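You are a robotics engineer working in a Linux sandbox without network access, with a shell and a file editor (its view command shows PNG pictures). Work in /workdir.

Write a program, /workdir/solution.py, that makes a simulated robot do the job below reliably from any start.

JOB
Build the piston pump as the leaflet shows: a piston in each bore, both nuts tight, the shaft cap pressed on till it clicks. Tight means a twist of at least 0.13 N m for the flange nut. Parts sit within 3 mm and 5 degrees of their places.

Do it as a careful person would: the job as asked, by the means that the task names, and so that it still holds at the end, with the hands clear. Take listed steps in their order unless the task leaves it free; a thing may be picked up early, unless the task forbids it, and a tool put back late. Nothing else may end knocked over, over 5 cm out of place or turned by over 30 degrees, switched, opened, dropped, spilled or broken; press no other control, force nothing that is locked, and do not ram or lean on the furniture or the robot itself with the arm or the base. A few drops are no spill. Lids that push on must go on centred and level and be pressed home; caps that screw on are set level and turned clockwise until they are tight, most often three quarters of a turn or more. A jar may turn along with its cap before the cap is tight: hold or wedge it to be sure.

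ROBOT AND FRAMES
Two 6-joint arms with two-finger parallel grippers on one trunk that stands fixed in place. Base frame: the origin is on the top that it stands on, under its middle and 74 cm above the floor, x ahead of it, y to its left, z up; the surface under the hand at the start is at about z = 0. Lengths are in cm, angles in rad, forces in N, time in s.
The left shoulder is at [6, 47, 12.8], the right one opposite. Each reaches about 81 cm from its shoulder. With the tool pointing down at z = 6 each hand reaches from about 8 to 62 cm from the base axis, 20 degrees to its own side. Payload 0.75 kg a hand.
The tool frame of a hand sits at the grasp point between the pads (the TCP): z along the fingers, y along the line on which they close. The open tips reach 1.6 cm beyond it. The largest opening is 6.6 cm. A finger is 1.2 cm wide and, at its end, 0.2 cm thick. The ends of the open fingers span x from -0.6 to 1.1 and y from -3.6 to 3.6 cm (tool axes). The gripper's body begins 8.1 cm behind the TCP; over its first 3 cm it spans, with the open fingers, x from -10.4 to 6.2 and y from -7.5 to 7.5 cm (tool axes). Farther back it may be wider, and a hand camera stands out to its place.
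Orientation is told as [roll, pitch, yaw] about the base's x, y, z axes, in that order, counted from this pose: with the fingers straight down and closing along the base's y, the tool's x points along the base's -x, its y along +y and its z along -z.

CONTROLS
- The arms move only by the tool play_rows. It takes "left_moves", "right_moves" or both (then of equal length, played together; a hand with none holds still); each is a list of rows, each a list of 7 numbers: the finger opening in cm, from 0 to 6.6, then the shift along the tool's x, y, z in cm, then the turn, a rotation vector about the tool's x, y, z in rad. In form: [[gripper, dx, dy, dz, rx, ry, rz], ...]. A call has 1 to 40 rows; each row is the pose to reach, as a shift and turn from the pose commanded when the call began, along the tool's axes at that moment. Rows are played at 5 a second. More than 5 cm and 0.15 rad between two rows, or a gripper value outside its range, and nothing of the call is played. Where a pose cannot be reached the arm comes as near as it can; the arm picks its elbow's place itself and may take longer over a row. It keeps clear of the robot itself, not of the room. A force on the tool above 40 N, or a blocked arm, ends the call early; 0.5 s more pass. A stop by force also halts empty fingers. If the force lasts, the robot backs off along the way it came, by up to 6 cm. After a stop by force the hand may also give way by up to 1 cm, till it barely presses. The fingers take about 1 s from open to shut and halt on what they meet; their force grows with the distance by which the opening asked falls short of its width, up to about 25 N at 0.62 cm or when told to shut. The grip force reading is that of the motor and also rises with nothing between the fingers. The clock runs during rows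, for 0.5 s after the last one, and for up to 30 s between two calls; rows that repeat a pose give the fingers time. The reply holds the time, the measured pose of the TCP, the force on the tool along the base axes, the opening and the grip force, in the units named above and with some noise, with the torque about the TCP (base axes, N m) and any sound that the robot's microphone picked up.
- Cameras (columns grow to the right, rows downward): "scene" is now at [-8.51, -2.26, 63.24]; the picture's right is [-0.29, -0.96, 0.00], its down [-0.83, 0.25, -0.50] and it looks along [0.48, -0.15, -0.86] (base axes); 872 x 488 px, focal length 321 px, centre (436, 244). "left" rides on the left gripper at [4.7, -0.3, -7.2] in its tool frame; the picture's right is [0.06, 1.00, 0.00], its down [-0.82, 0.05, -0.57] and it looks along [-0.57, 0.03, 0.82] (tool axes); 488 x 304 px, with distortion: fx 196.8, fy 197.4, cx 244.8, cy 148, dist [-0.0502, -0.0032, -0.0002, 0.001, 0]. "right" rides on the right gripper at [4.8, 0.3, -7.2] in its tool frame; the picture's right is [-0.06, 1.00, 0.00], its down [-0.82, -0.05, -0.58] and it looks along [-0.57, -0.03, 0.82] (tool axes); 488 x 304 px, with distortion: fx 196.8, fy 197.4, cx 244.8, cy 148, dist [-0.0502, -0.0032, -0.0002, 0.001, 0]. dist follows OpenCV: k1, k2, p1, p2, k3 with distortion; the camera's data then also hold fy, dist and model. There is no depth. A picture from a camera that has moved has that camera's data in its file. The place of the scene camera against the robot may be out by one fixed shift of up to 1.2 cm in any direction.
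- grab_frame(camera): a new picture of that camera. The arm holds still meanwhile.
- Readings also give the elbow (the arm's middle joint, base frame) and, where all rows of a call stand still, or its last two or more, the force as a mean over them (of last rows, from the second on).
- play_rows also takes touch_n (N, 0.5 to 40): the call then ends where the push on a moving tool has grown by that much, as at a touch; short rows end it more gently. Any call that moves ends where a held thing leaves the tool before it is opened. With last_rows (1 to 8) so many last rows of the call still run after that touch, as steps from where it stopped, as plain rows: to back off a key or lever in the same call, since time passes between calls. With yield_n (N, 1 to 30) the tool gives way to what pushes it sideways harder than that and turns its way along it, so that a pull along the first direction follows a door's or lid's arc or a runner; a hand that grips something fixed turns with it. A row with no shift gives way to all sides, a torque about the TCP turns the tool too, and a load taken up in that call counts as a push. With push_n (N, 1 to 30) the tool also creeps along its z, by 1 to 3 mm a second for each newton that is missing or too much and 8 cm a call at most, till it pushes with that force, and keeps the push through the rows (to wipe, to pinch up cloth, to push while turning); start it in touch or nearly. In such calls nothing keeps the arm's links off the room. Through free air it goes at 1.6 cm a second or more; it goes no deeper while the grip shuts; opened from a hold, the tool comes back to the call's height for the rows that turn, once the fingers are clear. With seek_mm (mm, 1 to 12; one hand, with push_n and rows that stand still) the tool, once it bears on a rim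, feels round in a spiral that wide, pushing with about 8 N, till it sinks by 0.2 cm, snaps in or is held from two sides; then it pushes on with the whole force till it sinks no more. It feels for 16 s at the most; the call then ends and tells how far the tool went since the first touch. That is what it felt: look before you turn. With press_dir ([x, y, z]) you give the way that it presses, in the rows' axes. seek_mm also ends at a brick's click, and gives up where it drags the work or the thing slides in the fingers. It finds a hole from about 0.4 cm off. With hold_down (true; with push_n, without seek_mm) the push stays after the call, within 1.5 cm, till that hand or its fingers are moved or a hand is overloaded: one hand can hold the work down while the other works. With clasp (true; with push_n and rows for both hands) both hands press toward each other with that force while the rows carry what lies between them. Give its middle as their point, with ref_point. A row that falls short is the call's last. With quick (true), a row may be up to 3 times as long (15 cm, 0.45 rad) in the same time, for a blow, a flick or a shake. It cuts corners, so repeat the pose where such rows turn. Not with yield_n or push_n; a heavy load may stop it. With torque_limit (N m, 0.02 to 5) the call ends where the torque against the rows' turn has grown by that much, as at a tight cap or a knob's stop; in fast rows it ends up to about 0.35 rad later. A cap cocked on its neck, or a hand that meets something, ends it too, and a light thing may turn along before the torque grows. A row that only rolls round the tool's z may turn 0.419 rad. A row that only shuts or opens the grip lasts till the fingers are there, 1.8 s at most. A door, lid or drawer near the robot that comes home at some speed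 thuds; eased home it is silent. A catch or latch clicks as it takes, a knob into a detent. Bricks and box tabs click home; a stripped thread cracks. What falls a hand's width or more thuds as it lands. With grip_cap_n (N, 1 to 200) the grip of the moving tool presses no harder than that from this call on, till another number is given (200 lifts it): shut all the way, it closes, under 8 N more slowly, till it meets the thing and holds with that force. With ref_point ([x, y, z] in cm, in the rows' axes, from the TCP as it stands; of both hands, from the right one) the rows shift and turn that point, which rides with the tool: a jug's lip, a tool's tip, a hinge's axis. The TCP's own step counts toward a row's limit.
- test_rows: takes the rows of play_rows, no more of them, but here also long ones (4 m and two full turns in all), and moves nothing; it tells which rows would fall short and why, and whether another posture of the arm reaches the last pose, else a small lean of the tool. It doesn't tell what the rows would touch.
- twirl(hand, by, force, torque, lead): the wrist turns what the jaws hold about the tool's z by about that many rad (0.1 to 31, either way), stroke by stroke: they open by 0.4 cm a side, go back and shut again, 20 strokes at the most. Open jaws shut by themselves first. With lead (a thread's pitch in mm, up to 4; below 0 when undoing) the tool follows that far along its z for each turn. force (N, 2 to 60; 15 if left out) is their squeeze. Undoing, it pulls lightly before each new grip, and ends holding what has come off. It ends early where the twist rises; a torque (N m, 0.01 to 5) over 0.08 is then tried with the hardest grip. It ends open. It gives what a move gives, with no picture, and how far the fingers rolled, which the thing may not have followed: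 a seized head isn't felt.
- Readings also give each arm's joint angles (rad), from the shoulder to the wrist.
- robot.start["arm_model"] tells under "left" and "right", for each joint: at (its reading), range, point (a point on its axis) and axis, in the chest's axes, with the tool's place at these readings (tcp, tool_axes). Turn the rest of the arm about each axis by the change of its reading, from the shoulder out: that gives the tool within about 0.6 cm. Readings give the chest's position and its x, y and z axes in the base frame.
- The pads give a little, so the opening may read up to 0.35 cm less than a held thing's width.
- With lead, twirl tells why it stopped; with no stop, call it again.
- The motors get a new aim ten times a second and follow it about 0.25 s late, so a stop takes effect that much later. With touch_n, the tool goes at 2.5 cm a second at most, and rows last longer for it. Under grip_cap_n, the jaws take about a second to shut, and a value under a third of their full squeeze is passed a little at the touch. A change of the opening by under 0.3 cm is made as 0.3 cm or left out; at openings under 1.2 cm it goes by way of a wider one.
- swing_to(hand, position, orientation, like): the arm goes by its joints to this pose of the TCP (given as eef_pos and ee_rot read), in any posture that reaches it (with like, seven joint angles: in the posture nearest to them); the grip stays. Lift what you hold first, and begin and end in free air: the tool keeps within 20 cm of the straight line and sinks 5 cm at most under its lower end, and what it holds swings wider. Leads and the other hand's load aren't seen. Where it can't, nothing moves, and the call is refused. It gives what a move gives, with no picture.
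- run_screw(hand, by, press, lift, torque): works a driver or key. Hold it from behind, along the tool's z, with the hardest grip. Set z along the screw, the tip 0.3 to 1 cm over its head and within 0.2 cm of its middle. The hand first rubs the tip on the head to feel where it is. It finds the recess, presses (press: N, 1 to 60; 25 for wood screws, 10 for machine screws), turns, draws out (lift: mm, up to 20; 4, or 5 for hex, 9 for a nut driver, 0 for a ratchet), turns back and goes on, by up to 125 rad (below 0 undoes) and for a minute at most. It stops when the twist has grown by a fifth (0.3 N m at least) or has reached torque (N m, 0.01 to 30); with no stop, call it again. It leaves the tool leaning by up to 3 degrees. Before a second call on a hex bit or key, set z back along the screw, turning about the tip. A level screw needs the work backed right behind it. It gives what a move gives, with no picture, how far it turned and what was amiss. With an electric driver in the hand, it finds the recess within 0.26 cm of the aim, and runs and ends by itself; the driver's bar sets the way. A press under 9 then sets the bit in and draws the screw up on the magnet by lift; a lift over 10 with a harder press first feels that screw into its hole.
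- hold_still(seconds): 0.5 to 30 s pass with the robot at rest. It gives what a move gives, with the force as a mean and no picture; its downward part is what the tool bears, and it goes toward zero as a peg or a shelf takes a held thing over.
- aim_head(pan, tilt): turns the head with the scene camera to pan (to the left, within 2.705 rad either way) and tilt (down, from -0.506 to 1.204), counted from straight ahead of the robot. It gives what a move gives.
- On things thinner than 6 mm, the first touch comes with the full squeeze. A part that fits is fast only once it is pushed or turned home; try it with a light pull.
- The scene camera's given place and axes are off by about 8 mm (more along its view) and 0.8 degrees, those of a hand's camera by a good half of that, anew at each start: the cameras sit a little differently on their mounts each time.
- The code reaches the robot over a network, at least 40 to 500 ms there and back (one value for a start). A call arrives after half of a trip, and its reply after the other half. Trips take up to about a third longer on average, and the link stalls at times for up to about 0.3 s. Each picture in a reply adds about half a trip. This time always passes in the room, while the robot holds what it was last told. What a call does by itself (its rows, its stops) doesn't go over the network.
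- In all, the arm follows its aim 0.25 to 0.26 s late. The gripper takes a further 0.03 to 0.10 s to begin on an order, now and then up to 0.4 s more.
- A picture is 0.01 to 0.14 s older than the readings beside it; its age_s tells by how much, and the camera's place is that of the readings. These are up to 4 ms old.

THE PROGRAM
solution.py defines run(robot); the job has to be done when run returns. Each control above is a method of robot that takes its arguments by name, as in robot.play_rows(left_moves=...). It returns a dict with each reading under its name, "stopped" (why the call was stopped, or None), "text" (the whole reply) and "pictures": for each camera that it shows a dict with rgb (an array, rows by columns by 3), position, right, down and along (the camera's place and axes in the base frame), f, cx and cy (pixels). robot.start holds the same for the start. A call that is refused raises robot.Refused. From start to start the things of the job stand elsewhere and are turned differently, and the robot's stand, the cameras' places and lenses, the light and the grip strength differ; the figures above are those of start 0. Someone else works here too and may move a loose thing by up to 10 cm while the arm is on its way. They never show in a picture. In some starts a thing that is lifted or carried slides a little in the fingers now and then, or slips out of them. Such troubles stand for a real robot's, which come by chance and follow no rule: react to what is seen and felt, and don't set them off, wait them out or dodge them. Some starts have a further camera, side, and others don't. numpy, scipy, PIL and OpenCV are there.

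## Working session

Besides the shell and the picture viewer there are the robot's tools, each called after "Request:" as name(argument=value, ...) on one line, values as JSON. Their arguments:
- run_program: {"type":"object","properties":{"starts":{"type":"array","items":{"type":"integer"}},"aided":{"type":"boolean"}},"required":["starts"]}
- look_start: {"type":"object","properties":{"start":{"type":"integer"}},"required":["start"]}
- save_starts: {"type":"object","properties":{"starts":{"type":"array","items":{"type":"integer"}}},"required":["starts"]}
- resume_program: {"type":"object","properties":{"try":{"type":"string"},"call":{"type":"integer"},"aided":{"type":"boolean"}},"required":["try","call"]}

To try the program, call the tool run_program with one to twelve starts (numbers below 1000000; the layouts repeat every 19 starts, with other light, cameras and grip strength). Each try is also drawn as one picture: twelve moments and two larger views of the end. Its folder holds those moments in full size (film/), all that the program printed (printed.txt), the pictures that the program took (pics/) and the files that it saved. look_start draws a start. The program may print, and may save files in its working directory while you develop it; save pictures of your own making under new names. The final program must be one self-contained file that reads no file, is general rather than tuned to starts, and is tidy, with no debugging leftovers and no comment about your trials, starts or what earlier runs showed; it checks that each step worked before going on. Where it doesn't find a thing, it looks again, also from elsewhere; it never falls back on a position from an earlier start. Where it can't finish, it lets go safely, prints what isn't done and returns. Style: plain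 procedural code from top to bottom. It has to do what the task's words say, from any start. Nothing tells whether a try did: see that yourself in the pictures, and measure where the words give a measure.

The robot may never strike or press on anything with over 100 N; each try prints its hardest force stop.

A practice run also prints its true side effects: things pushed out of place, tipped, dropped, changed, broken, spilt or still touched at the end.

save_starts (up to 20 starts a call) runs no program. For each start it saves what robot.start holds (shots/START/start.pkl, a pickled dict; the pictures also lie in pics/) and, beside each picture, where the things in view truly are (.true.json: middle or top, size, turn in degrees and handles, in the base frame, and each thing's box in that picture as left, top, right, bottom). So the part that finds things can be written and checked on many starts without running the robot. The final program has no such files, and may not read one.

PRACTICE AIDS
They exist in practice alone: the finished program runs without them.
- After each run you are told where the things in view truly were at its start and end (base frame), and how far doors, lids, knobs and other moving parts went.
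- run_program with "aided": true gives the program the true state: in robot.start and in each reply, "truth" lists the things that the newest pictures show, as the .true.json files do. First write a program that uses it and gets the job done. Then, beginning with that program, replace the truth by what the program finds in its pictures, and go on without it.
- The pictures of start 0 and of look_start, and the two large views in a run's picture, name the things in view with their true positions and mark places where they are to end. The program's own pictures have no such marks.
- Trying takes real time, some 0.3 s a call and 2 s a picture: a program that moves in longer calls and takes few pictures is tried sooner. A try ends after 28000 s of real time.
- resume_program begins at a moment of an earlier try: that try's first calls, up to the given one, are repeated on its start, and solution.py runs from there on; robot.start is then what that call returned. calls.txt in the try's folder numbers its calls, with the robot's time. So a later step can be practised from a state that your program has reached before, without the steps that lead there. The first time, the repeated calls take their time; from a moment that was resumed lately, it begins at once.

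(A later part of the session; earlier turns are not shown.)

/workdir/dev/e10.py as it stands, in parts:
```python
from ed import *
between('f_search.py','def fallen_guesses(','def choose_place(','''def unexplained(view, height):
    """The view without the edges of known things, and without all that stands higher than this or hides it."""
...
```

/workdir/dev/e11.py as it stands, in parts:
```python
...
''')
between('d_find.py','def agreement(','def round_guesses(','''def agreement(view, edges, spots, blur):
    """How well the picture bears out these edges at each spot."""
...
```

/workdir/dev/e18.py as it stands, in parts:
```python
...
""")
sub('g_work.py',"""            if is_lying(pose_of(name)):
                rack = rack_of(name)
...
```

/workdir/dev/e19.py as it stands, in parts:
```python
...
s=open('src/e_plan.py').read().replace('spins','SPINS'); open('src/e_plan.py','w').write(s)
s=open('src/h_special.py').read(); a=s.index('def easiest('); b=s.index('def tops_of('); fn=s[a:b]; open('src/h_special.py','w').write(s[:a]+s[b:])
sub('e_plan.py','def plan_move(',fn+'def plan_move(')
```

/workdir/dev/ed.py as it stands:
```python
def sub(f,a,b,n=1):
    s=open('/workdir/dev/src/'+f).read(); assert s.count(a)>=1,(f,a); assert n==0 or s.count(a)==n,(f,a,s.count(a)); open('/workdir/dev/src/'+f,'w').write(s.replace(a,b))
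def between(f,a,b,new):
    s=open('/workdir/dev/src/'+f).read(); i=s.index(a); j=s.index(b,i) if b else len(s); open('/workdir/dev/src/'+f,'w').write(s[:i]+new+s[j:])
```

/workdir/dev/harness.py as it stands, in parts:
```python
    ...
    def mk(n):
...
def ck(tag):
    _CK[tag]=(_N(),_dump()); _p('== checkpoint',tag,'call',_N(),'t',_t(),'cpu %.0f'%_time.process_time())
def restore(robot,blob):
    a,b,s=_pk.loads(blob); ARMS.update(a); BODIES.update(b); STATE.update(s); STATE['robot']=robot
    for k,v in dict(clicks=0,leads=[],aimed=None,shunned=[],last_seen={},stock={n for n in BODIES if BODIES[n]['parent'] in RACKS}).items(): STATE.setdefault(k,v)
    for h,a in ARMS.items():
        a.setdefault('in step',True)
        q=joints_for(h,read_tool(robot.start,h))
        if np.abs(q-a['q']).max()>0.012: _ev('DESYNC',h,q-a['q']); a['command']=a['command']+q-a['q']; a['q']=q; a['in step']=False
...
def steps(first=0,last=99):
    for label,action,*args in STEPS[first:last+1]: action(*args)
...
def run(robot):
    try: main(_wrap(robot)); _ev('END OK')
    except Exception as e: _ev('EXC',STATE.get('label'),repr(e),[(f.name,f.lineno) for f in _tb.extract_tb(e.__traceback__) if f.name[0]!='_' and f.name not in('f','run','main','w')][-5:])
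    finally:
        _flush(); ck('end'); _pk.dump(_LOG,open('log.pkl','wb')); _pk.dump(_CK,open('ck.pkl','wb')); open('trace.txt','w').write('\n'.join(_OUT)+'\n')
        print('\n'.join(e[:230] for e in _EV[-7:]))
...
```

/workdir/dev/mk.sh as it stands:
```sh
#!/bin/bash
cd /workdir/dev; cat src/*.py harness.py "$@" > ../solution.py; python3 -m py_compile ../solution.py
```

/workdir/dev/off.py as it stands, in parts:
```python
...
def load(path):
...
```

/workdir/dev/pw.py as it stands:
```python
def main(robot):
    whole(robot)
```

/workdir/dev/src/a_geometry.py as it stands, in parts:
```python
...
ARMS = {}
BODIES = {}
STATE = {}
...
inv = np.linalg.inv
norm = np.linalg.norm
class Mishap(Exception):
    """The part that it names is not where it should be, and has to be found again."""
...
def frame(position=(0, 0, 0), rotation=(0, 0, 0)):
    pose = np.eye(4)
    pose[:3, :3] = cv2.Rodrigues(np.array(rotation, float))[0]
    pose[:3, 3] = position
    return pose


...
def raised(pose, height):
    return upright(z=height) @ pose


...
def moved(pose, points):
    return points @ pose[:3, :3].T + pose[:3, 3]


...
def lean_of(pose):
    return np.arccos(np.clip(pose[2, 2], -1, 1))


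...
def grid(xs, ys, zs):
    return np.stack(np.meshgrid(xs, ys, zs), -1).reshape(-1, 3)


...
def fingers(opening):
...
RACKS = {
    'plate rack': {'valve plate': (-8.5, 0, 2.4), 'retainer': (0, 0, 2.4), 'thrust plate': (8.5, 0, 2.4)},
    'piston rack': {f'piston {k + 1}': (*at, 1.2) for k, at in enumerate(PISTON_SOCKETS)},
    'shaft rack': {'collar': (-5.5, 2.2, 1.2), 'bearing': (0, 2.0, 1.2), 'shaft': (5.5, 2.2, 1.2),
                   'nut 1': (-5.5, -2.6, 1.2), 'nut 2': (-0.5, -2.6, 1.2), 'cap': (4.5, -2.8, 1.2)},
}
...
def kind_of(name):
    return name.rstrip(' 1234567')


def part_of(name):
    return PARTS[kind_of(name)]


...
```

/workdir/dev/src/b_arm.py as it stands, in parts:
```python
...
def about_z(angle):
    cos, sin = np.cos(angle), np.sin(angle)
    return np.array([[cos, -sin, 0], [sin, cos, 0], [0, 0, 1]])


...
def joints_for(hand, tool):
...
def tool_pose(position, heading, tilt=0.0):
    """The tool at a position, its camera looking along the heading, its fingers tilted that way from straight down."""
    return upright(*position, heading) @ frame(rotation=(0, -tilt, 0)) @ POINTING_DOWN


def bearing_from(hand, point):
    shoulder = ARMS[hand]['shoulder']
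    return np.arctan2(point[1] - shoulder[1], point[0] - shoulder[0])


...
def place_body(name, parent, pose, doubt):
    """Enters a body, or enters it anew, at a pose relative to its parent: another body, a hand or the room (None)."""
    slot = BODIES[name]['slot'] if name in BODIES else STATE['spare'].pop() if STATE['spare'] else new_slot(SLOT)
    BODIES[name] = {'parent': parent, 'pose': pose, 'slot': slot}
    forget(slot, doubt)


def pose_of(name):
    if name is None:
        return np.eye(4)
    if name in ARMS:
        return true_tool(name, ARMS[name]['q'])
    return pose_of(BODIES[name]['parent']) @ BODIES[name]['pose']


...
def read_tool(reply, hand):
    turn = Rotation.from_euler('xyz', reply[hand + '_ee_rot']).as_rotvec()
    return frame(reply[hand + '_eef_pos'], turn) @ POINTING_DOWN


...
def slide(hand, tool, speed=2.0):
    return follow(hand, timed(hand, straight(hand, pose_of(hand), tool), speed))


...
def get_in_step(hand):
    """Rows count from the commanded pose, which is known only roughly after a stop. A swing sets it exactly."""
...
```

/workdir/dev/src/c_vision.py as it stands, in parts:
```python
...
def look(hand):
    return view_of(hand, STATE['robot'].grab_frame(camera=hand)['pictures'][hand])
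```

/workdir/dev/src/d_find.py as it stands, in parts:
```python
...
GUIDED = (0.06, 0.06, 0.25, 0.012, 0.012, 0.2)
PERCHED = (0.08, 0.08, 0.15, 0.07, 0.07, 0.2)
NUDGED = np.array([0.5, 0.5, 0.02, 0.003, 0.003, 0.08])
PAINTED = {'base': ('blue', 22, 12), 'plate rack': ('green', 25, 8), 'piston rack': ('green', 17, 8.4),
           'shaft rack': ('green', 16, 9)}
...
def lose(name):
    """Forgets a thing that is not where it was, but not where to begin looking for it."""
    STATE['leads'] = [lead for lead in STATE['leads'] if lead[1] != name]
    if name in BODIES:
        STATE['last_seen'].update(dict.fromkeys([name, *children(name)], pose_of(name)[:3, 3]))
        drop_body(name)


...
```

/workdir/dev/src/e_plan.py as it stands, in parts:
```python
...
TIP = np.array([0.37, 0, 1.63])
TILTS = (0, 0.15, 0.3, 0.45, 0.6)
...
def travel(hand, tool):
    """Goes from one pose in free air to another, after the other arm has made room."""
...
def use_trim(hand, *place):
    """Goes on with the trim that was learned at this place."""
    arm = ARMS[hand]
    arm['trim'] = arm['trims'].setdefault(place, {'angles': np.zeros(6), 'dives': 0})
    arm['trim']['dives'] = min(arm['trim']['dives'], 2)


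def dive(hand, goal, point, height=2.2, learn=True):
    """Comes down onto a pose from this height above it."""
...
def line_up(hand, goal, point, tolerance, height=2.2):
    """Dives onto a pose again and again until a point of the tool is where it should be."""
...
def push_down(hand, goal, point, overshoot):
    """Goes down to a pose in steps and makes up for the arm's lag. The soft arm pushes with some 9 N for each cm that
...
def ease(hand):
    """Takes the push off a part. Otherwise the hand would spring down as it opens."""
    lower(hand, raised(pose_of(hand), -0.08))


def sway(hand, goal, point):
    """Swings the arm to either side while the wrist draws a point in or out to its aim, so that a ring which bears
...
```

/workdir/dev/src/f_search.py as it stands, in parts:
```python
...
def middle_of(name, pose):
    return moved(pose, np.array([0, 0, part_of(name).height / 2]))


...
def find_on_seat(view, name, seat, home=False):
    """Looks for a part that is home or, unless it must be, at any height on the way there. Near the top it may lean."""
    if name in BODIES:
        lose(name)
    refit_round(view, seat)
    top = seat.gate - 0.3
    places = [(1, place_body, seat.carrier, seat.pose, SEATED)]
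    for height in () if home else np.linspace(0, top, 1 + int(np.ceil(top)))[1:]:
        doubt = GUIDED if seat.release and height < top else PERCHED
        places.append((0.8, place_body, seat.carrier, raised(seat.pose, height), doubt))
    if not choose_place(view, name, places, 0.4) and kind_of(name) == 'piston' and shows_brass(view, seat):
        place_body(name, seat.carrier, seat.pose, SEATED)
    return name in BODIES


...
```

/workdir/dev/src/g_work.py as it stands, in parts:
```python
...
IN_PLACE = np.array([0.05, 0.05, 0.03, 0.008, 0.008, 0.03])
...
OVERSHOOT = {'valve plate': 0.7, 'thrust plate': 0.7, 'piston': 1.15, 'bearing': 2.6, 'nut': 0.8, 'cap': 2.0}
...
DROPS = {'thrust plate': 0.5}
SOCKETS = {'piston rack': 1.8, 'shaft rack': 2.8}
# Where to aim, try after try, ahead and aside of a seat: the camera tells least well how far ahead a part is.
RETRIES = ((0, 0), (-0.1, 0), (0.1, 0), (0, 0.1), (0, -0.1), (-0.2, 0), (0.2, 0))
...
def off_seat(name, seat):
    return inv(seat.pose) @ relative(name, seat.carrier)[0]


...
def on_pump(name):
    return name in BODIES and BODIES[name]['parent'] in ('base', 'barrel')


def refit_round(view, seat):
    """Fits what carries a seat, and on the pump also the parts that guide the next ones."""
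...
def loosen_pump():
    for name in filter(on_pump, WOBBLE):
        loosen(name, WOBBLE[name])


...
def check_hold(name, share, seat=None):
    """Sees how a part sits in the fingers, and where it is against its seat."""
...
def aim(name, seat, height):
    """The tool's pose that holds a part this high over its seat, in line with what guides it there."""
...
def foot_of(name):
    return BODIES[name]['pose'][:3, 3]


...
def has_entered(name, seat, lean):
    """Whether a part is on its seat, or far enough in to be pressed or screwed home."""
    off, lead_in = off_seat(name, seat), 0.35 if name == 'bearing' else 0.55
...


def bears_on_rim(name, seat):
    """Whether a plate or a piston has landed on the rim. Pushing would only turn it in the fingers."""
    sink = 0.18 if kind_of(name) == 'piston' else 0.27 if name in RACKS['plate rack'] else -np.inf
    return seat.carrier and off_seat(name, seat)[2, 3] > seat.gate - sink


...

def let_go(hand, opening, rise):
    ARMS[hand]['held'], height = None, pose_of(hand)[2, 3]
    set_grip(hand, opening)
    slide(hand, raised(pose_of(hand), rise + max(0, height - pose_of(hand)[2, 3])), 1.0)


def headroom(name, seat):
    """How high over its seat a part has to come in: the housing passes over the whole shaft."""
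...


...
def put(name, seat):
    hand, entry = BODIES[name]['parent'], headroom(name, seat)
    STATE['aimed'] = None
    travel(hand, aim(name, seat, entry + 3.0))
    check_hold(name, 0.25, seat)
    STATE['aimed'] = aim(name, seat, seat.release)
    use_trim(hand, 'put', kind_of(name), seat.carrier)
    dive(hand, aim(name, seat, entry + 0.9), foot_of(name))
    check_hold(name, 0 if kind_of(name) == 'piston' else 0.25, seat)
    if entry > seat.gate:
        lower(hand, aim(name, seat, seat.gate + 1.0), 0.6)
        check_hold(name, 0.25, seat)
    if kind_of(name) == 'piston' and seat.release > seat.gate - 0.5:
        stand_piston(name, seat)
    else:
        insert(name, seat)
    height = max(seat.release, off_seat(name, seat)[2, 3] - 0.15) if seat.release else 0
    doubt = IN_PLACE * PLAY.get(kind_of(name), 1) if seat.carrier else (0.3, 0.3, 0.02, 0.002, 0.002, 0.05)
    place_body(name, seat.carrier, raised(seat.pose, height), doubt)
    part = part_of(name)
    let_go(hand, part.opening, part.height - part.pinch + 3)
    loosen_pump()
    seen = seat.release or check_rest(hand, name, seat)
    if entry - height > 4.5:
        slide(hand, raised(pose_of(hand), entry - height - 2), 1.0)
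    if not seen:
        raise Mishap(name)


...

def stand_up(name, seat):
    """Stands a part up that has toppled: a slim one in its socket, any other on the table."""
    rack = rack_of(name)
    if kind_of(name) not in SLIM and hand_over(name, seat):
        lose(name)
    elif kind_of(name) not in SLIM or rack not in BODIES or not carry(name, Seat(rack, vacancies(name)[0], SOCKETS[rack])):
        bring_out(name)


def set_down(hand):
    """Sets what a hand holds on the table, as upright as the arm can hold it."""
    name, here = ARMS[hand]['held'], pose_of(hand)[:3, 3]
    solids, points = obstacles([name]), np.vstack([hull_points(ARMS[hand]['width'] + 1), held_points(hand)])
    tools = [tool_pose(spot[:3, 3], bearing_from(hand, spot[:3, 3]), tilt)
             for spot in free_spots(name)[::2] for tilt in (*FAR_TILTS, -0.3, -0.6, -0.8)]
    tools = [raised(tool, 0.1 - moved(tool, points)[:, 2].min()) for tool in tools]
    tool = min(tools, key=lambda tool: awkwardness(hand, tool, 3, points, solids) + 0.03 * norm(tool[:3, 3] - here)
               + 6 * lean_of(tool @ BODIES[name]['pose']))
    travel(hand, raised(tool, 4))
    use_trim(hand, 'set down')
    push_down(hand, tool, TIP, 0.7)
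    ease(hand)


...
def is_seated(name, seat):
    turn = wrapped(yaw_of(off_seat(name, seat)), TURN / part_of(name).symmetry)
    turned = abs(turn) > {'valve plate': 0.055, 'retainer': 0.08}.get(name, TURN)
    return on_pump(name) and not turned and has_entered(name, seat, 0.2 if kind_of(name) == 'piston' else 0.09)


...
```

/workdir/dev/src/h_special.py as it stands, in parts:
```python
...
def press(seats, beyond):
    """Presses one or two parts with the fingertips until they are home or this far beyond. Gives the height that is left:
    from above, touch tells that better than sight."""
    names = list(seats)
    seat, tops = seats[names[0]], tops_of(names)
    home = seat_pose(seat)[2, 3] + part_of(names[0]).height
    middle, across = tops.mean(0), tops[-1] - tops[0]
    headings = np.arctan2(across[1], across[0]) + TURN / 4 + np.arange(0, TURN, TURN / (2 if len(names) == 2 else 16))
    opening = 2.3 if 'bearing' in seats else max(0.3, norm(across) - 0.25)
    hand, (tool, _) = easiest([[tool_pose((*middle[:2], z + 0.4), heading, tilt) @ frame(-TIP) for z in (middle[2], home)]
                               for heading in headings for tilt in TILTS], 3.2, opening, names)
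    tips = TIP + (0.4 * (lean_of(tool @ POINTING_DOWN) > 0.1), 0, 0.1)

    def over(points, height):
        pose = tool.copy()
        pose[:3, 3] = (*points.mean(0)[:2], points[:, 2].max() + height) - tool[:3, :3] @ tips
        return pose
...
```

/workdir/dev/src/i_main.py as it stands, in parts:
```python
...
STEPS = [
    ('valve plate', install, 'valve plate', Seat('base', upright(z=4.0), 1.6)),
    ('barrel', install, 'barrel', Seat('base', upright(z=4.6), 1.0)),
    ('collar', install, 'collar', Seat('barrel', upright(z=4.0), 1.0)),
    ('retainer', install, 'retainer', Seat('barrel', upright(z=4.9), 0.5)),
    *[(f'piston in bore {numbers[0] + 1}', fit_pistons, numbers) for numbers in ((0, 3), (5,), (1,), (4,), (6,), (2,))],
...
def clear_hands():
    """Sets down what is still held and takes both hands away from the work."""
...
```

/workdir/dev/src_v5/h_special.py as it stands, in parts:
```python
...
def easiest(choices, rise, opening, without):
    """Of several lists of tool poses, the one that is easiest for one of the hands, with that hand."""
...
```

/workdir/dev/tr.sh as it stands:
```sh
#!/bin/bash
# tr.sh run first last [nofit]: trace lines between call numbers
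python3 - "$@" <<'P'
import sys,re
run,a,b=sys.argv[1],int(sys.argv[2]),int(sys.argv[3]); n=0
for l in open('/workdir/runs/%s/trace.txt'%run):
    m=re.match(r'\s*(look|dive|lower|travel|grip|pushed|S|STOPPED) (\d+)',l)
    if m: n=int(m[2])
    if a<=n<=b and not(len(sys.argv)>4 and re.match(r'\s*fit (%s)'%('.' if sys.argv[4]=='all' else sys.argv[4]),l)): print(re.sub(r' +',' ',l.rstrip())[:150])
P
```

View /tmp/m.jpg

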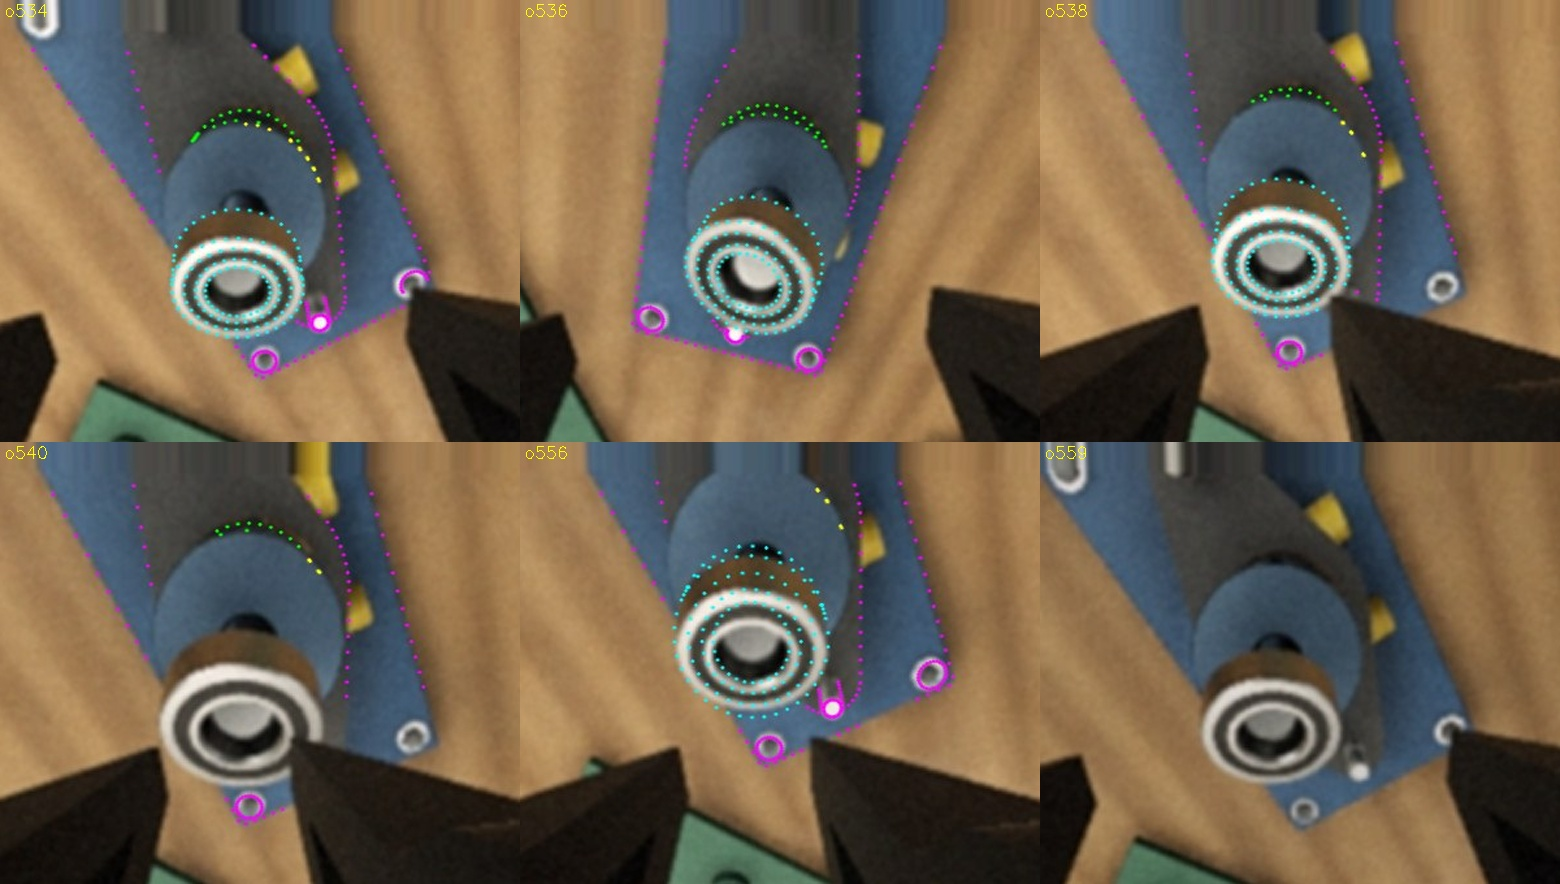

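```bash
cd /workdir/dev; cat ed.py; cat > e46.py <<'E'
from ed import *
sub('d_find.py',"PERCHED = (0.08, 0.08, 0.15, 0.07, 0.07, 0.2)\n","PERCHED = (0.08, 0.08, 0.15, 0.07, 0.07, 0.2)\nWEDGED = (0.1, 0.1, 0.1, 0.25, 0.25, 0.01)\n")
sub('f_search.py',"""        places.append((0.8, place_body, seat.carrier, raised(seat.pose, height), doubt))
""","""        places.append((0.8, place_body, seat.carrier, raised(seat.pose, height), doubt))
    if name == 'bearing' and not home:
        places.append((0.7, place_body, seat.carrier, raised(seat.pose, top - 0.2), WEDGED))
""")
between('g_work.py','def bears_on_rim(','def let_go(','''def bears_on_rim(name, seat, attempt):
    """Whether a flat part or a piston has landed on the rim. Pushing would only turn it in the fingers."""
    sinks = {'piston': 0.18, 'bearing': 0.135 - 0.015 * attempt, **dict.fromkeys(RACKS['plate rack'], 0.27)}
    return seat.carrier and off_seat(name, seat)[2, 3] > seat.gate - sinks.get(kind_of(name), -np.inf)


def size_up(name, seat):
    """Brings a part over its seat for a look at both. The bearing is held a little past the shaft, whose tip it would hide."""
    travel(BODIES[name]['parent'], aim(name, seat, headroom(name, seat) + 3.0) @ frame((-2.0 * (name == 'bearing'), 0, 0)))
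    check_hold(name, 0.25, seat)


def insert(name, seat):
    """Lines a part up over the first rim on its way, dives through it and goes on down."""
    hand, bottom, gripped = BODIES[name]['parent'], max(seat.release, 0.1), BODIES[name]['pose']
    # The arm gives way forward under load. That frees a ring that was aimed short, and jams one that went too far.
    short = {'piston': 0, 'retainer': 0, 'bearing': 0.07}.get(kind_of(name), 0.035)
    for attempt, (ahead, aside) in enumerate(RETRIES):
        offset = frame(about_z(bearing_from(hand, pose_of(name)[:3, 3])) @ (ahead - short, aside, 0))
        line_up(hand, offset @ aim(name, seat, seat.gate + 0.3), foot_of(name), 0.07 if seat.gate else 0.3)
        entry = offset @ aim(name, seat, max(seat.gate - 0.6, bottom - 0.05))
        dive(hand, entry, foot_of(name), learn=False)
        for _ in range(3 * (name != 'bearing')):
            if bears_on_rim(name, seat, attempt):
                sway(hand, entry, foot_of(name))
        pushed = off_seat(name, seat)[2, 3] > bottom + 0.1 and name != 'retainer' and not bears_on_rim(name, seat, attempt)
        if pushed:
            overshoot = OVERSHOOT.get(kind_of(name), 1.2) * (1 + 0.08 * attempt)
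            push_down(hand, offset @ aim(name, seat, bottom), foot_of(name), overshoot)
            ease(hand)
        sure = check_hold(name, 0.5) or off_seat(name, seat)[2, 3] < bottom + 0.2
        if sure and has_entered(name, seat._replace(pose=raised(seat.pose, DROPS.get(name, 0))), 0.15):
            return
        # A bearing that was pushed may have wedged. Pulled back, it would take the shaft along.
        if pushed and name == 'bearing':
            return
        slide(hand, raised(pose_of(hand), seat.gate + 1.2 - off_seat(name, seat)[2, 3]), 1.0)
        get_in_step(hand)
        loosen_pump()
        if not check_hold(name, 1, seat) or lean_of(inv(gripped) @ BODIES[name]['pose']) > 0.3:
            break
        if name == 'bearing':
            size_up(name, seat)
    raise Mishap(name)


''')
sub('g_work.py',"""    travel(hand, aim(name, seat, entry + 3.0))
    check_hold(name, 0.25, seat)
    STATE['aimed'] = aim""","""    size_up(name, seat)
    STATE['aimed'] = aim""")
sub('g_work.py','def set_down(hand):','''def level(name, seat):
    """Rights a ring that has wedged askew on the shaft: one fingertip presses its high side until the other meets it too."""
    pose = pose_of(name)
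    top, downhill = middle_of(name, pose) + (0, 0, part_of(name).height / 2), np.arctan2(pose[1, 2], pose[0, 2])
    hand, (tool,) = easiest([[tool_pose(top, downhill + side * turn, tilt) @ frame(-TIP)]
                             for side, turn, tilt in grid((1, -1), (1.25, 1.57, 1.9), TILTS)], 3.6, STRADDLE, [name])
    ARMS[hand]['opening'], on_base = STRADDLE, inv(pose_of('base')) @ tool
    travel(hand, raised(tool, 3.6))
    refit_round(look(hand), seat)
    use_trim(hand, 'level')
    line_up(hand, raised(pose_of('base') @ on_base, 1.2), TIP, 0.1)
    push_down(hand, raised(pose_of('base') @ on_base, -0.3), TIP, 3.2)
    slide(hand, raised(pose_of(hand), top[2] + 3.6 - moved(pose_of(hand), TIP)[2]), 1.0)
    loosen_pump()
    lose(name)


def set_down(hand):''')
sub('g_work.py',"""    return on_pump(name) and not turned and has_entered(name, seat, 0.2 if kind_of(name) == 'piston' else 0.09)""",
"""    lean = {'piston': 0.2, 'bearing': COCKED}.get(kind_of(name), 0.09)
    return on_pump(name) and not turned and has_entered(name, seat, lean)""")
sub('g_work.py',"""                stand_up(name, seat)
            elif not carry""","""                stand_up(name, seat)
            elif name == 'bearing' and on_pump(name) and lean_of(off_seat(name, seat)) >= COCKED:
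                level(name, seat)
            elif not carry""")
sub('g_work.py',"SOCKETS = {","# The opening at which the fingertips press the bearing on either side of the shaft, and the lean at which it wedges.\nSTRADDLE, COCKED = 2.3, 0.15\nSOCKETS = {")
sub('h_special.py',"opening = 2.3 if 'bearing'","opening = STRADDLE if 'bearing'")
E
PYTHONPATH=. python3 e46.py; python3 und.py
cat > res2.py <<'E'
# usage: res2.py probe.py RUN:tag RUN:tag ...  -> several checkpoints embedded; the probe picks by the arms' joints
import sys,pickle,base64,zlib,subprocess
items=[]
for a in sys.argv[2:]:
    r,t=a.split(':'); n,b=pickle.load(open('/workdir/runs/%s/ck.pkl'%r,'rb'))[t]; items.append((n,base64.b64encode(zlib.compress(b)))); print('try',r,'call',n)
open('/tmp/blob.py','w').write(f'''import base64,zlib
_BLOBS={items!r}
def pick(robot):
    c=[(n,zlib.decompress(base64.b64decode(b))) for n,b in _BLOBS]
    n,b=min(c,key=lambda x:sum(norm(a['q']-joints_raw(a,read_tool(robot.start,h),h)) for h,a in _pk.loads(x[1])[0].items()))
    _OFFSET[0]=n; restore(robot,b)
def joints_raw(a,tool,h):
    ARMS[h]=a; return joints_for(h,tool)
''')
subprocess.run(['/workdir/dev/mk.sh','/tmp/blob.py',sys.argv[1]])
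E
cat > r14.py <<'E'
def main(robot):
    pick(robot)
    name='bearing'; seat=STEPS[12][2][name]; hand=BODIES[name]['parent']
    ARMS[hand]['in step']=False
    height = max(seat.release, off_seat(name, seat)[2, 3] - 0.15)
    place_body(name, seat.carrier, raised(seat.pose, height), IN_PLACE)
    let_go(hand,4.5,3.45); loosen_pump()
    steps(12,12); clear_hands()
E
python3 res2.py r14.py 080_start121:at530 080_start124:at497
```

```text
def sub(f,a,b,n=1):
    s=open('/workdir/dev/src/'+f).read(); assert s.count(a)>=1,(f,a); assert n==0 or s.count(a)==n,(f,a,s.count(a)); open('/workdir/dev/src/'+f,'w').write(s.replace(a,b))
def between(f,a,b,new):
    s=open('/workdir/dev/src/'+f).read(); i=s.index(a); j=s.index(b,i) if b else len(s); open('/workdir/dev/src/'+f,'w').write(s[:i]+new+s[j:])
unused ['fit_pistons', 'run']
long []
try 080_start121 call 530
try 080_start124 call 497
```

Request:
resume_program(try="080_start121", call=530)

```text
start 121: the program ran to its end; ended at 1090 s after 46 calls; force stops 1, the hardest at 40 N; side effects: none; picture: runs/082_start121/film.png
truly, at the start (base frame, cm): valve plate middle [37.0, 20.9, 2.7], turned -61.0 degrees; cylinder barrel middle [25.8, -19.5, 2.5], turned -121.0 degrees; guide collar middle [15.0, -21.7, 1.9], turned -119.0 degrees; retainer plate middle [41.2, 13.5, 2.6], turned -61.0 degrees; piston middle [7.3, 24.3, 3.6], turned -91.0 degrees; piston middle [7.3, 20.3, 3.6], turned -91.0 degrees; piston middle [7.2, 16.3, 3.6], turned -91.0 degrees; piston middle [7.2, 12.3, 3.6], turned -91.0 degrees; piston middle [11.3, 22.2, 3.6], turned -91.0 degrees; piston middle [11.2, 18.2, 3.6], turned -91.0 degrees; piston middle [11.2, 14.2, 3.6], turned -91.0 degrees; drive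 shaft middle [9.7, -31.3, 6.6], turned -119.0 degrees; thrust plate middle [45.4, 6.1, 2.7], turned -61.0 degrees; shaft bearing middle [12.2, -26.4, 1.8], turned -119.0 degrees; pump housing middle [40.2, -23.3, 4.9], turned -84.0 degrees; flange nut middle [10.8, -19.4, 1.9], turned -119.0 degrees
truly, at the end (base frame, cm): valve plate middle [28.5, -5.0, 4.3], turned -90.0 degrees; cylinder barrel middle [28.5, -5.0, 7.1], turned -90.0 degrees; retainer plate middle [28.5, -4.9, 9.8], turned -90.0 degrees; piston middle [26.9, -6.3, 8.1], turned -119.0 degrees; piston middle [28.5, -7.1, 8.1], turned -84.0 degrees; piston middle [30.2, -6.3, 8.1], turned -74.0 degrees; drive shaft middle [28.6, -4.9, 11.0], turned -129.0 degrees; thrust plate middle [28.6, -5.0, 10.7], turned -51.0 degrees; shaft bearing middle [28.6, -4.9, 11.6], turned -137.0 degrees; pump housing middle [40.2, -23.3, 4.9], turned -84.0 degrees; flange nut middle [10.8, -19.4, 1.9], turned -119.0 degrees; flange nut middle [8.4, -23.8, 1.9], turned -119.0 degrees; shaft cap middle [5.8, -28.1, 2.2], turned -119.0 degrees
551 FOUND bearing barrel [28.52 -4.86 15.43  0.06 -0.09  1.03]
572 STOPPED 572 stopped in row 11 (right hand): the force on the tool passed its limit at 40 N (the readin
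576 END OK
```

```bash
cd /workdir/dev; r=$(ls /workdir/runs | tail -1); echo $r; ./tr.sh $r 0 9999 all
```

```text
082_start121
 grip 531 4.5 -> width 4.48 force 0.1
 slide 532 [28.53 -4.9 19.98]
STEP 12 bearing
PRESS ['bearing']
 travel 534 right [28.35 -4.57 21.83] miss [ 0.06 0.08 -0.24] t 997.5
 look 535 right
 onseat bearing True [-0.12 0.02 4.91 -0.05 0.39 -0. ]
 pressed inf
 travel 536 right [28.98 -4.77 22.2 ] miss [-0.05 0.01 0.16] t 1005.0
 look 537 right
 dive 538 [0.2 0.3 3.6] rot [-5. 1. 1.] n 1 trim [-0. 3. 7. -1. -5. -2.]
 dive 539 [-0.2 -0.7 -2.6] rot [-2. 3. -3.] n 2 trim [ 0. 5. -1. 0. 3. -0.]
 dive 540 [ 0.4 0.5 -2.8] rot [-0. -1. -3.] n 3 trim [ 0. 5. -3. -0. 5. 1.]
 dive 541 [-0.9 0.5 -0.8] rot [ 2. -1. -0.] n 4 trim [-0. 6. -5. 0. 6. 0.]
 lower 542 [29.02 -4.84 19.36] lag [-0.3 -0.6 4.4] [2.8, 6.6, 10.1]
 lower 543 [28.99 -4.81 19.33] lag [-0.2 -0.6 10.3] [2.1, 2.3, 19.9]
 lower 544 [29.01 -4.88 18.99] lag [-0.7 -1.2 11.9] [0.3, -3.3, 13.3]
 lower 545 [28.93 -4.72 18.53] lag [ 0. -0.1 12.3] [0.9, -0.8, 20.1]
 lower 546 [28.97 -4.67 18.52] lag [ 1. 0.3 15.6] [0.9, 0.6, 20.2]
 lower 547 [29.03 -4.65 18.47] lag [ 1.7 -0.2 18.4] [0.0, -0.4, 22.1]
 lower 548 [28.97 -4.62 18.23] lag [ 1.8 0.5 19.1] [0.6, -2.1, 20.7]
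 pushed 548 left -0.07 [ 2. 0.9 -0.7]
 slide 549 [28.87 -4.59 22.18]
 LOOK AT [28.68 -4.85 12.1 ] 9.4 0
 travel 550 right [27.26 -7.49 21.5 ] miss [ 0.13 -0.16 -0.06] t 1033.7
 look 551 right
 onseat bearing True [-0.15 0.06 4.44 0.02 -0.1 0. ]
!! FOUND bearing barrel [28.52 -4.86 15.43 0.06 -0.09 1.03]
PRESS ['bearing']
 travel 552 right [28.62 -4.63 21.66] miss [0.03 0.26 0.07] t 1037.1
 look 553 right
 onseat bearing True [-0.19 0.07 4.45 0.01 -0.02 -0.28]
 dive 554 [-0.1 0.5 0.3] rot [-5. 0. 1.] n 1 trim [-0. 4. -5. -2. 6. -1.]
 look 555 right
 dive 556 [ 0.4 -0.2 1. ] rot [-1. 4. 1.] n 2 trim [-1. 4. -4. -0. 5. -3.]
 lower 557 [28.67 -4.45 18.32] lag [1.5 0.3 2.3] [4.0, 6.9, 8.8]
 lower 558 [28.58 -4.67 18.3 ] lag [0.3 0.1 9.2] [4.5, 9.6, 7.7]
 lower 559 [28.6 -4.5 18.2] lag [ 2.1 0.7 13. ] [3.1, 4.9, 21.1]
 lower 560 [28.72 -4.52 17.99] lag [ 3.3 -0.1 16.1] [0.5, 2.6, 19.4]
 lower 561 [28.61 -4.62 17.75] lag [ 3. 0.1 19.3] [0.7, 0.6, 19.5]
 lower 562 [28.64 -4.64 17.21] lag [ 3.2 -0.3 19.7] [2.5, 2.9, 21.4]
 lower 563 [28.66 -4.57 16.69] lag [ 4.2 -0.4 21.4] [0.3, -0.9, 18.6]
 lower 564 [28.61 -4.54 16. ] lag [ 4.9 -0.1 21.4] [2.2, 2.3, 21.1]
 lower 565 [28.69 -4.57 15.31] lag [ 4.9 -1. 22.1] [-0.1, -0.2, 20.4]
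 lower 566 [28.59 -4.58 14.52] lag [ 4.8 -0.8 21.8] [2.1, 3.1, 20.7]
 lower 567 [28.6 -4.56 14.05] lag [ 5.1 -0.9 23.8] [0.5, -1.5, 20.7]
 lower 568 [28.61 -4.51 14.03] lag [ 5.6 -0.9 26.8] [1.0, 1.5, 25.1]
 lower 569 [28.65 -4.5 13.95] lag [ 5.9 -1.1 29.1] [-1.8, -1.9, 30.8]
 lower 570 [28.65 -4.51 13.95] lag [ 6. -1.1 31.7] [0.1, -2.9, 34.1]
 lower 571 [28.65 -4.51 13.94] lag [ 6. -1.1 34.2] [1.0, -2.4, 38.2]
!! STOPPED 572 stopped in row 11 (right hand): the force on the tool passed its limit at 40 N (the readin
 lower 572 [28.64 -4.49 13.97] lag [ 6.2 -0.9 37. ] [1.8, 3.0, 6.6]
 pushed 572 left 0.12 [2.2 0.3 1.2]
 slide 573 [28.59 -4.68 22.74]
 look 574 right
 onseat bearing True [-0.1 0.05 -0.01 -0.01 -0.04 0.12]
 pressed 0.11697755753029959
== checkpoint s12 call 574 t 1083.8 cpu 5
 travel 576 right [ 32. -47. 36.] miss [-0.11 -0.01 0.09] t 1089.8
!! END OK
== checkpoint end call 576 t 1089.8 cpu 5
```

Request:
resume_program(try="080_start124", call=497)

```text
start 124: the program ran to its end; ended at 882 s after 37 calls; force stops 0; side effects: none; picture: runs/083_start124/film.png
truly, at the start (base frame, cm): valve plate middle [46.4, 33.9, 2.7], turned -95.0 degrees; cylinder barrel middle [20.4, -10.8, 2.5], turned -121.0 degrees; guide collar middle [22.4, -22.0, 1.9], turned -109.0 degrees; retainer plate middle [45.7, 25.4, 2.6], turned -95.0 degrees; piston middle [18.2, 25.4, 3.6], turned -113.0 degrees; piston middle [16.7, 21.7, 3.6], turned -113.0 degrees; piston middle [15.2, 18.0, 3.6], turned -113.0 degrees; piston middle [13.6, 14.3, 3.6], turned -113.0 degrees; piston middle [21.2, 22.0, 3.6], turned -113.0 degrees; piston middle [19.6, 18.3, 3.6], turned -113.0 degrees; piston middle [18.1, 14.6, 3.6], turned -113.0 degrees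; drive shaft middle [18.8, -32.4, 6.6], turned -109.0 degrees; thrust plate middle [44.9, 16.9, 2.7], turned -95.0 degrees; shaft bearing middle [20.4, -27.1, 1.8], turned -109.0 degrees; pump housing middle [44.5, -24.1, 4.9], turned -100.0 degrees; flange nut middle [17.8, -20.4, 1.9], turned -109.0 degrees
truly, at the end (base frame, cm): valve plate middle [28.5, 5.0, 4.3], turned -90.0 degrees; cylinder barrel middle [28.5, 5.0, 7.1], turned -142.0 degrees; guide collar middle [28.5, 5.0, 9.3], turned -100.0 degrees; retainer plate middle [28.4, 5.0, 9.8], turned 64.0 degrees; piston middle [26.8, 3.7, 8.1], turned -117.0 degrees; piston middle [28.5, 2.9, 8.1], turned -112.0 degrees; piston middle [30.1, 3.7, 8.1], turned -107.0 degrees; drive shaft middle [28.5, 4.9, 11.0], turned -86.0 degrees; thrust plate middle [28.5, 5.0, 10.7], turned -72.0 degrees; shaft bearing middle [28.5, 4.9, 11.6], turned -113.0 degrees; pump housing middle [44.5, -24.1, 4.9], turned -100.0 degrees; flange nut middle [17.8, -20.4, 1.9], turned -109.0 degrees; flange nut middle [16.2, -25.1, 1.9], turned -109.0 degrees; shaft holder middle [18.5, -26.5, 2.0], turned -109.0 degrees; plate holder middle [45.6, 25.4, 1.4], turned -95.0 degrees
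514 FOUND bearing barrel [29.41  3.96 15.36 -0.02 -0.01  0.52]
534 END OK
```

```bash
cd /workdir/dev; r=$(ls /workdir/runs | tail -1); echo $r; ./tr.sh $r 0 9999 all
```

```text
083_start124
 grip 498 4.5 -> width 4.49 force 0.1
 slide 499 [29.46 4.3 20.53]
STEP 12 bearing
PRESS ['bearing']
 travel 501 right [ 32. -47. 36.] miss [ 0.03 0.17 -0.02] t 815.1
 travel 502 left [29.59 3.56 21.88] miss [ 0.08 0.01 -0.03] t 819.6
 look 503 left
 onseat bearing True [ 0.11 0.07 4.72 -0.16 -0. -0.03]
 pressed inf
 travel 504 left [29.23 3.87 22.05] miss [-0.05 -0.04 0.04] t 824.5
 look 505 left
 dive 506 [-0.1 0.3 1. ] rot [5. 4. 2.] n 1 trim [-1. 5. -5. -1. 5. -2.]
 lower 507 [29.27 3.81 18.88] lag [ 0.8 0.1 -0.7] [1.0, -2.3, 5.6]
 lower 508 [29.16 3.86 18.85] lag [ 0.5 -0.7 6.9] [3.9, -9.1, 6.9]
 lower 509 [29.25 3.74 18.45] lag [ 2.1 -0.4 9.1] [1.1, -7.2, 18.2]
 lower 510 [29.21 3.81 18.43] lag [ 2.5 -0.7 12.7] [-0.8, -0.5, 14.7]
 lower 511 [29.24 3.83 18.17] lag [ 2.5 -0.4 13.8] [1.4, -6.2, 20.9]
 pushed 511 left 0.02 [ 1.1 -0.1 0.2]
 slide 512 [29.16 3.96 22.06]
 LOOK AT [29.42 3.95 12.11] 9.4 0
 travel 513 left [27.99 6.59 21.51] miss [-0.14 -0. 0.06] t 841.1
 look 514 left
 onseat bearing True [-0.01 0.02 4.35 -0.02 -0.01 0.22]
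!! FOUND bearing barrel [29.41 3.96 15.36 -0.02 -0.01 0.52]
PRESS ['bearing']
 travel 515 left [29.53 3.64 21.59] miss [-0. -0.22 0.07] t 843.6
 look 516 left
 onseat bearing True [ 0.03 0.03 4.34 -0.02 -0.01 -0.24]
 dive 517 [0.4 1.3 1. ] rot [ 5. 5. -1.] n 1 trim [-2. 5. -4. -2. 6. -0.]
 look 518 left
 dive 519 [ 0.6 -0. -0.6] rot [ 2. -2. 1.] n 2 trim [-2. 4. -3. -1. 7. -1.]
 lower 520 [29.58 3.76 18.19] lag [-0.5 0.5 3.6] [4.5, -8.6, 4.7]
 lower 521 [29.63 3.62 18.12] lag [0.8 0.6 9.5] [3.2, -4.6, 19.5]
 lower 522 [29.61 3.56 18.01] lag [ 1.4 0.1 13.4] [1.4, -1.5, 18.7]
 lower 523 [29.55 3.61 17.52] lag [ 1.8 -0.3 13.7] [2.6, -4.2, 20.3]
 lower 524 [29.61 3.66 17.17] lag [ 2.4 0.1 17. ] [0.4, -1.1, 18.1]
 lower 525 [29.54 3.63 16.7 ] lag [ 3. -0.6 18.5] [1.1, -0.2, 19.0]
 lower 526 [29.58 3.75 16.12] lag [ 2.9 0.1 19.3] [1.2, -4.1, 20.8]
 lower 527 [29.53 3.68 15.6 ] lag [ 3.5 -0.5 21.3] [0.8, -2.1, 21.3]
 lower 528 [29.56 3.68 14.96] lag [ 4. -0.5 21.7] [0.8, -2.2, 20.6]
 lower 529 [29.57 3.69 14.25] lag [ 4. -0.1 22. ] [0.9, -2.2, 20.9]
 lower 530 [29.55 3.66 13.92] lag [ 4.3 -0.3 22.2] [1.2, -2.1, 22.3]
 lower 531 [29.56 3.63 13.87] lag [ 4.8 -0.2 24.1] [0.3, 0.4, 26.4]
 pushed 531 left 0.01 [ 1.4 -0.3 0.1]
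 slide 532 [29.5 3.71 21.66]
 look 533 left
 onseat bearing True [-0.03 -0.08 -0. -0.01 0. 0.15]
 pressed 0.00981500843011851
== checkpoint s12 call 533 t 876.9 cpu 5
 travel 534 left [32. 47. 36.] miss [ 0.02 -0.12 -0.26] t 881.8
!! END OK
== checkpoint end call 534 t 881.8 cpu 5
```

```bash
cd /workdir/dev; rm -rf src_v18; cp -r src src_v18; ./mk.sh pw.py
```

```text
(no output)
```

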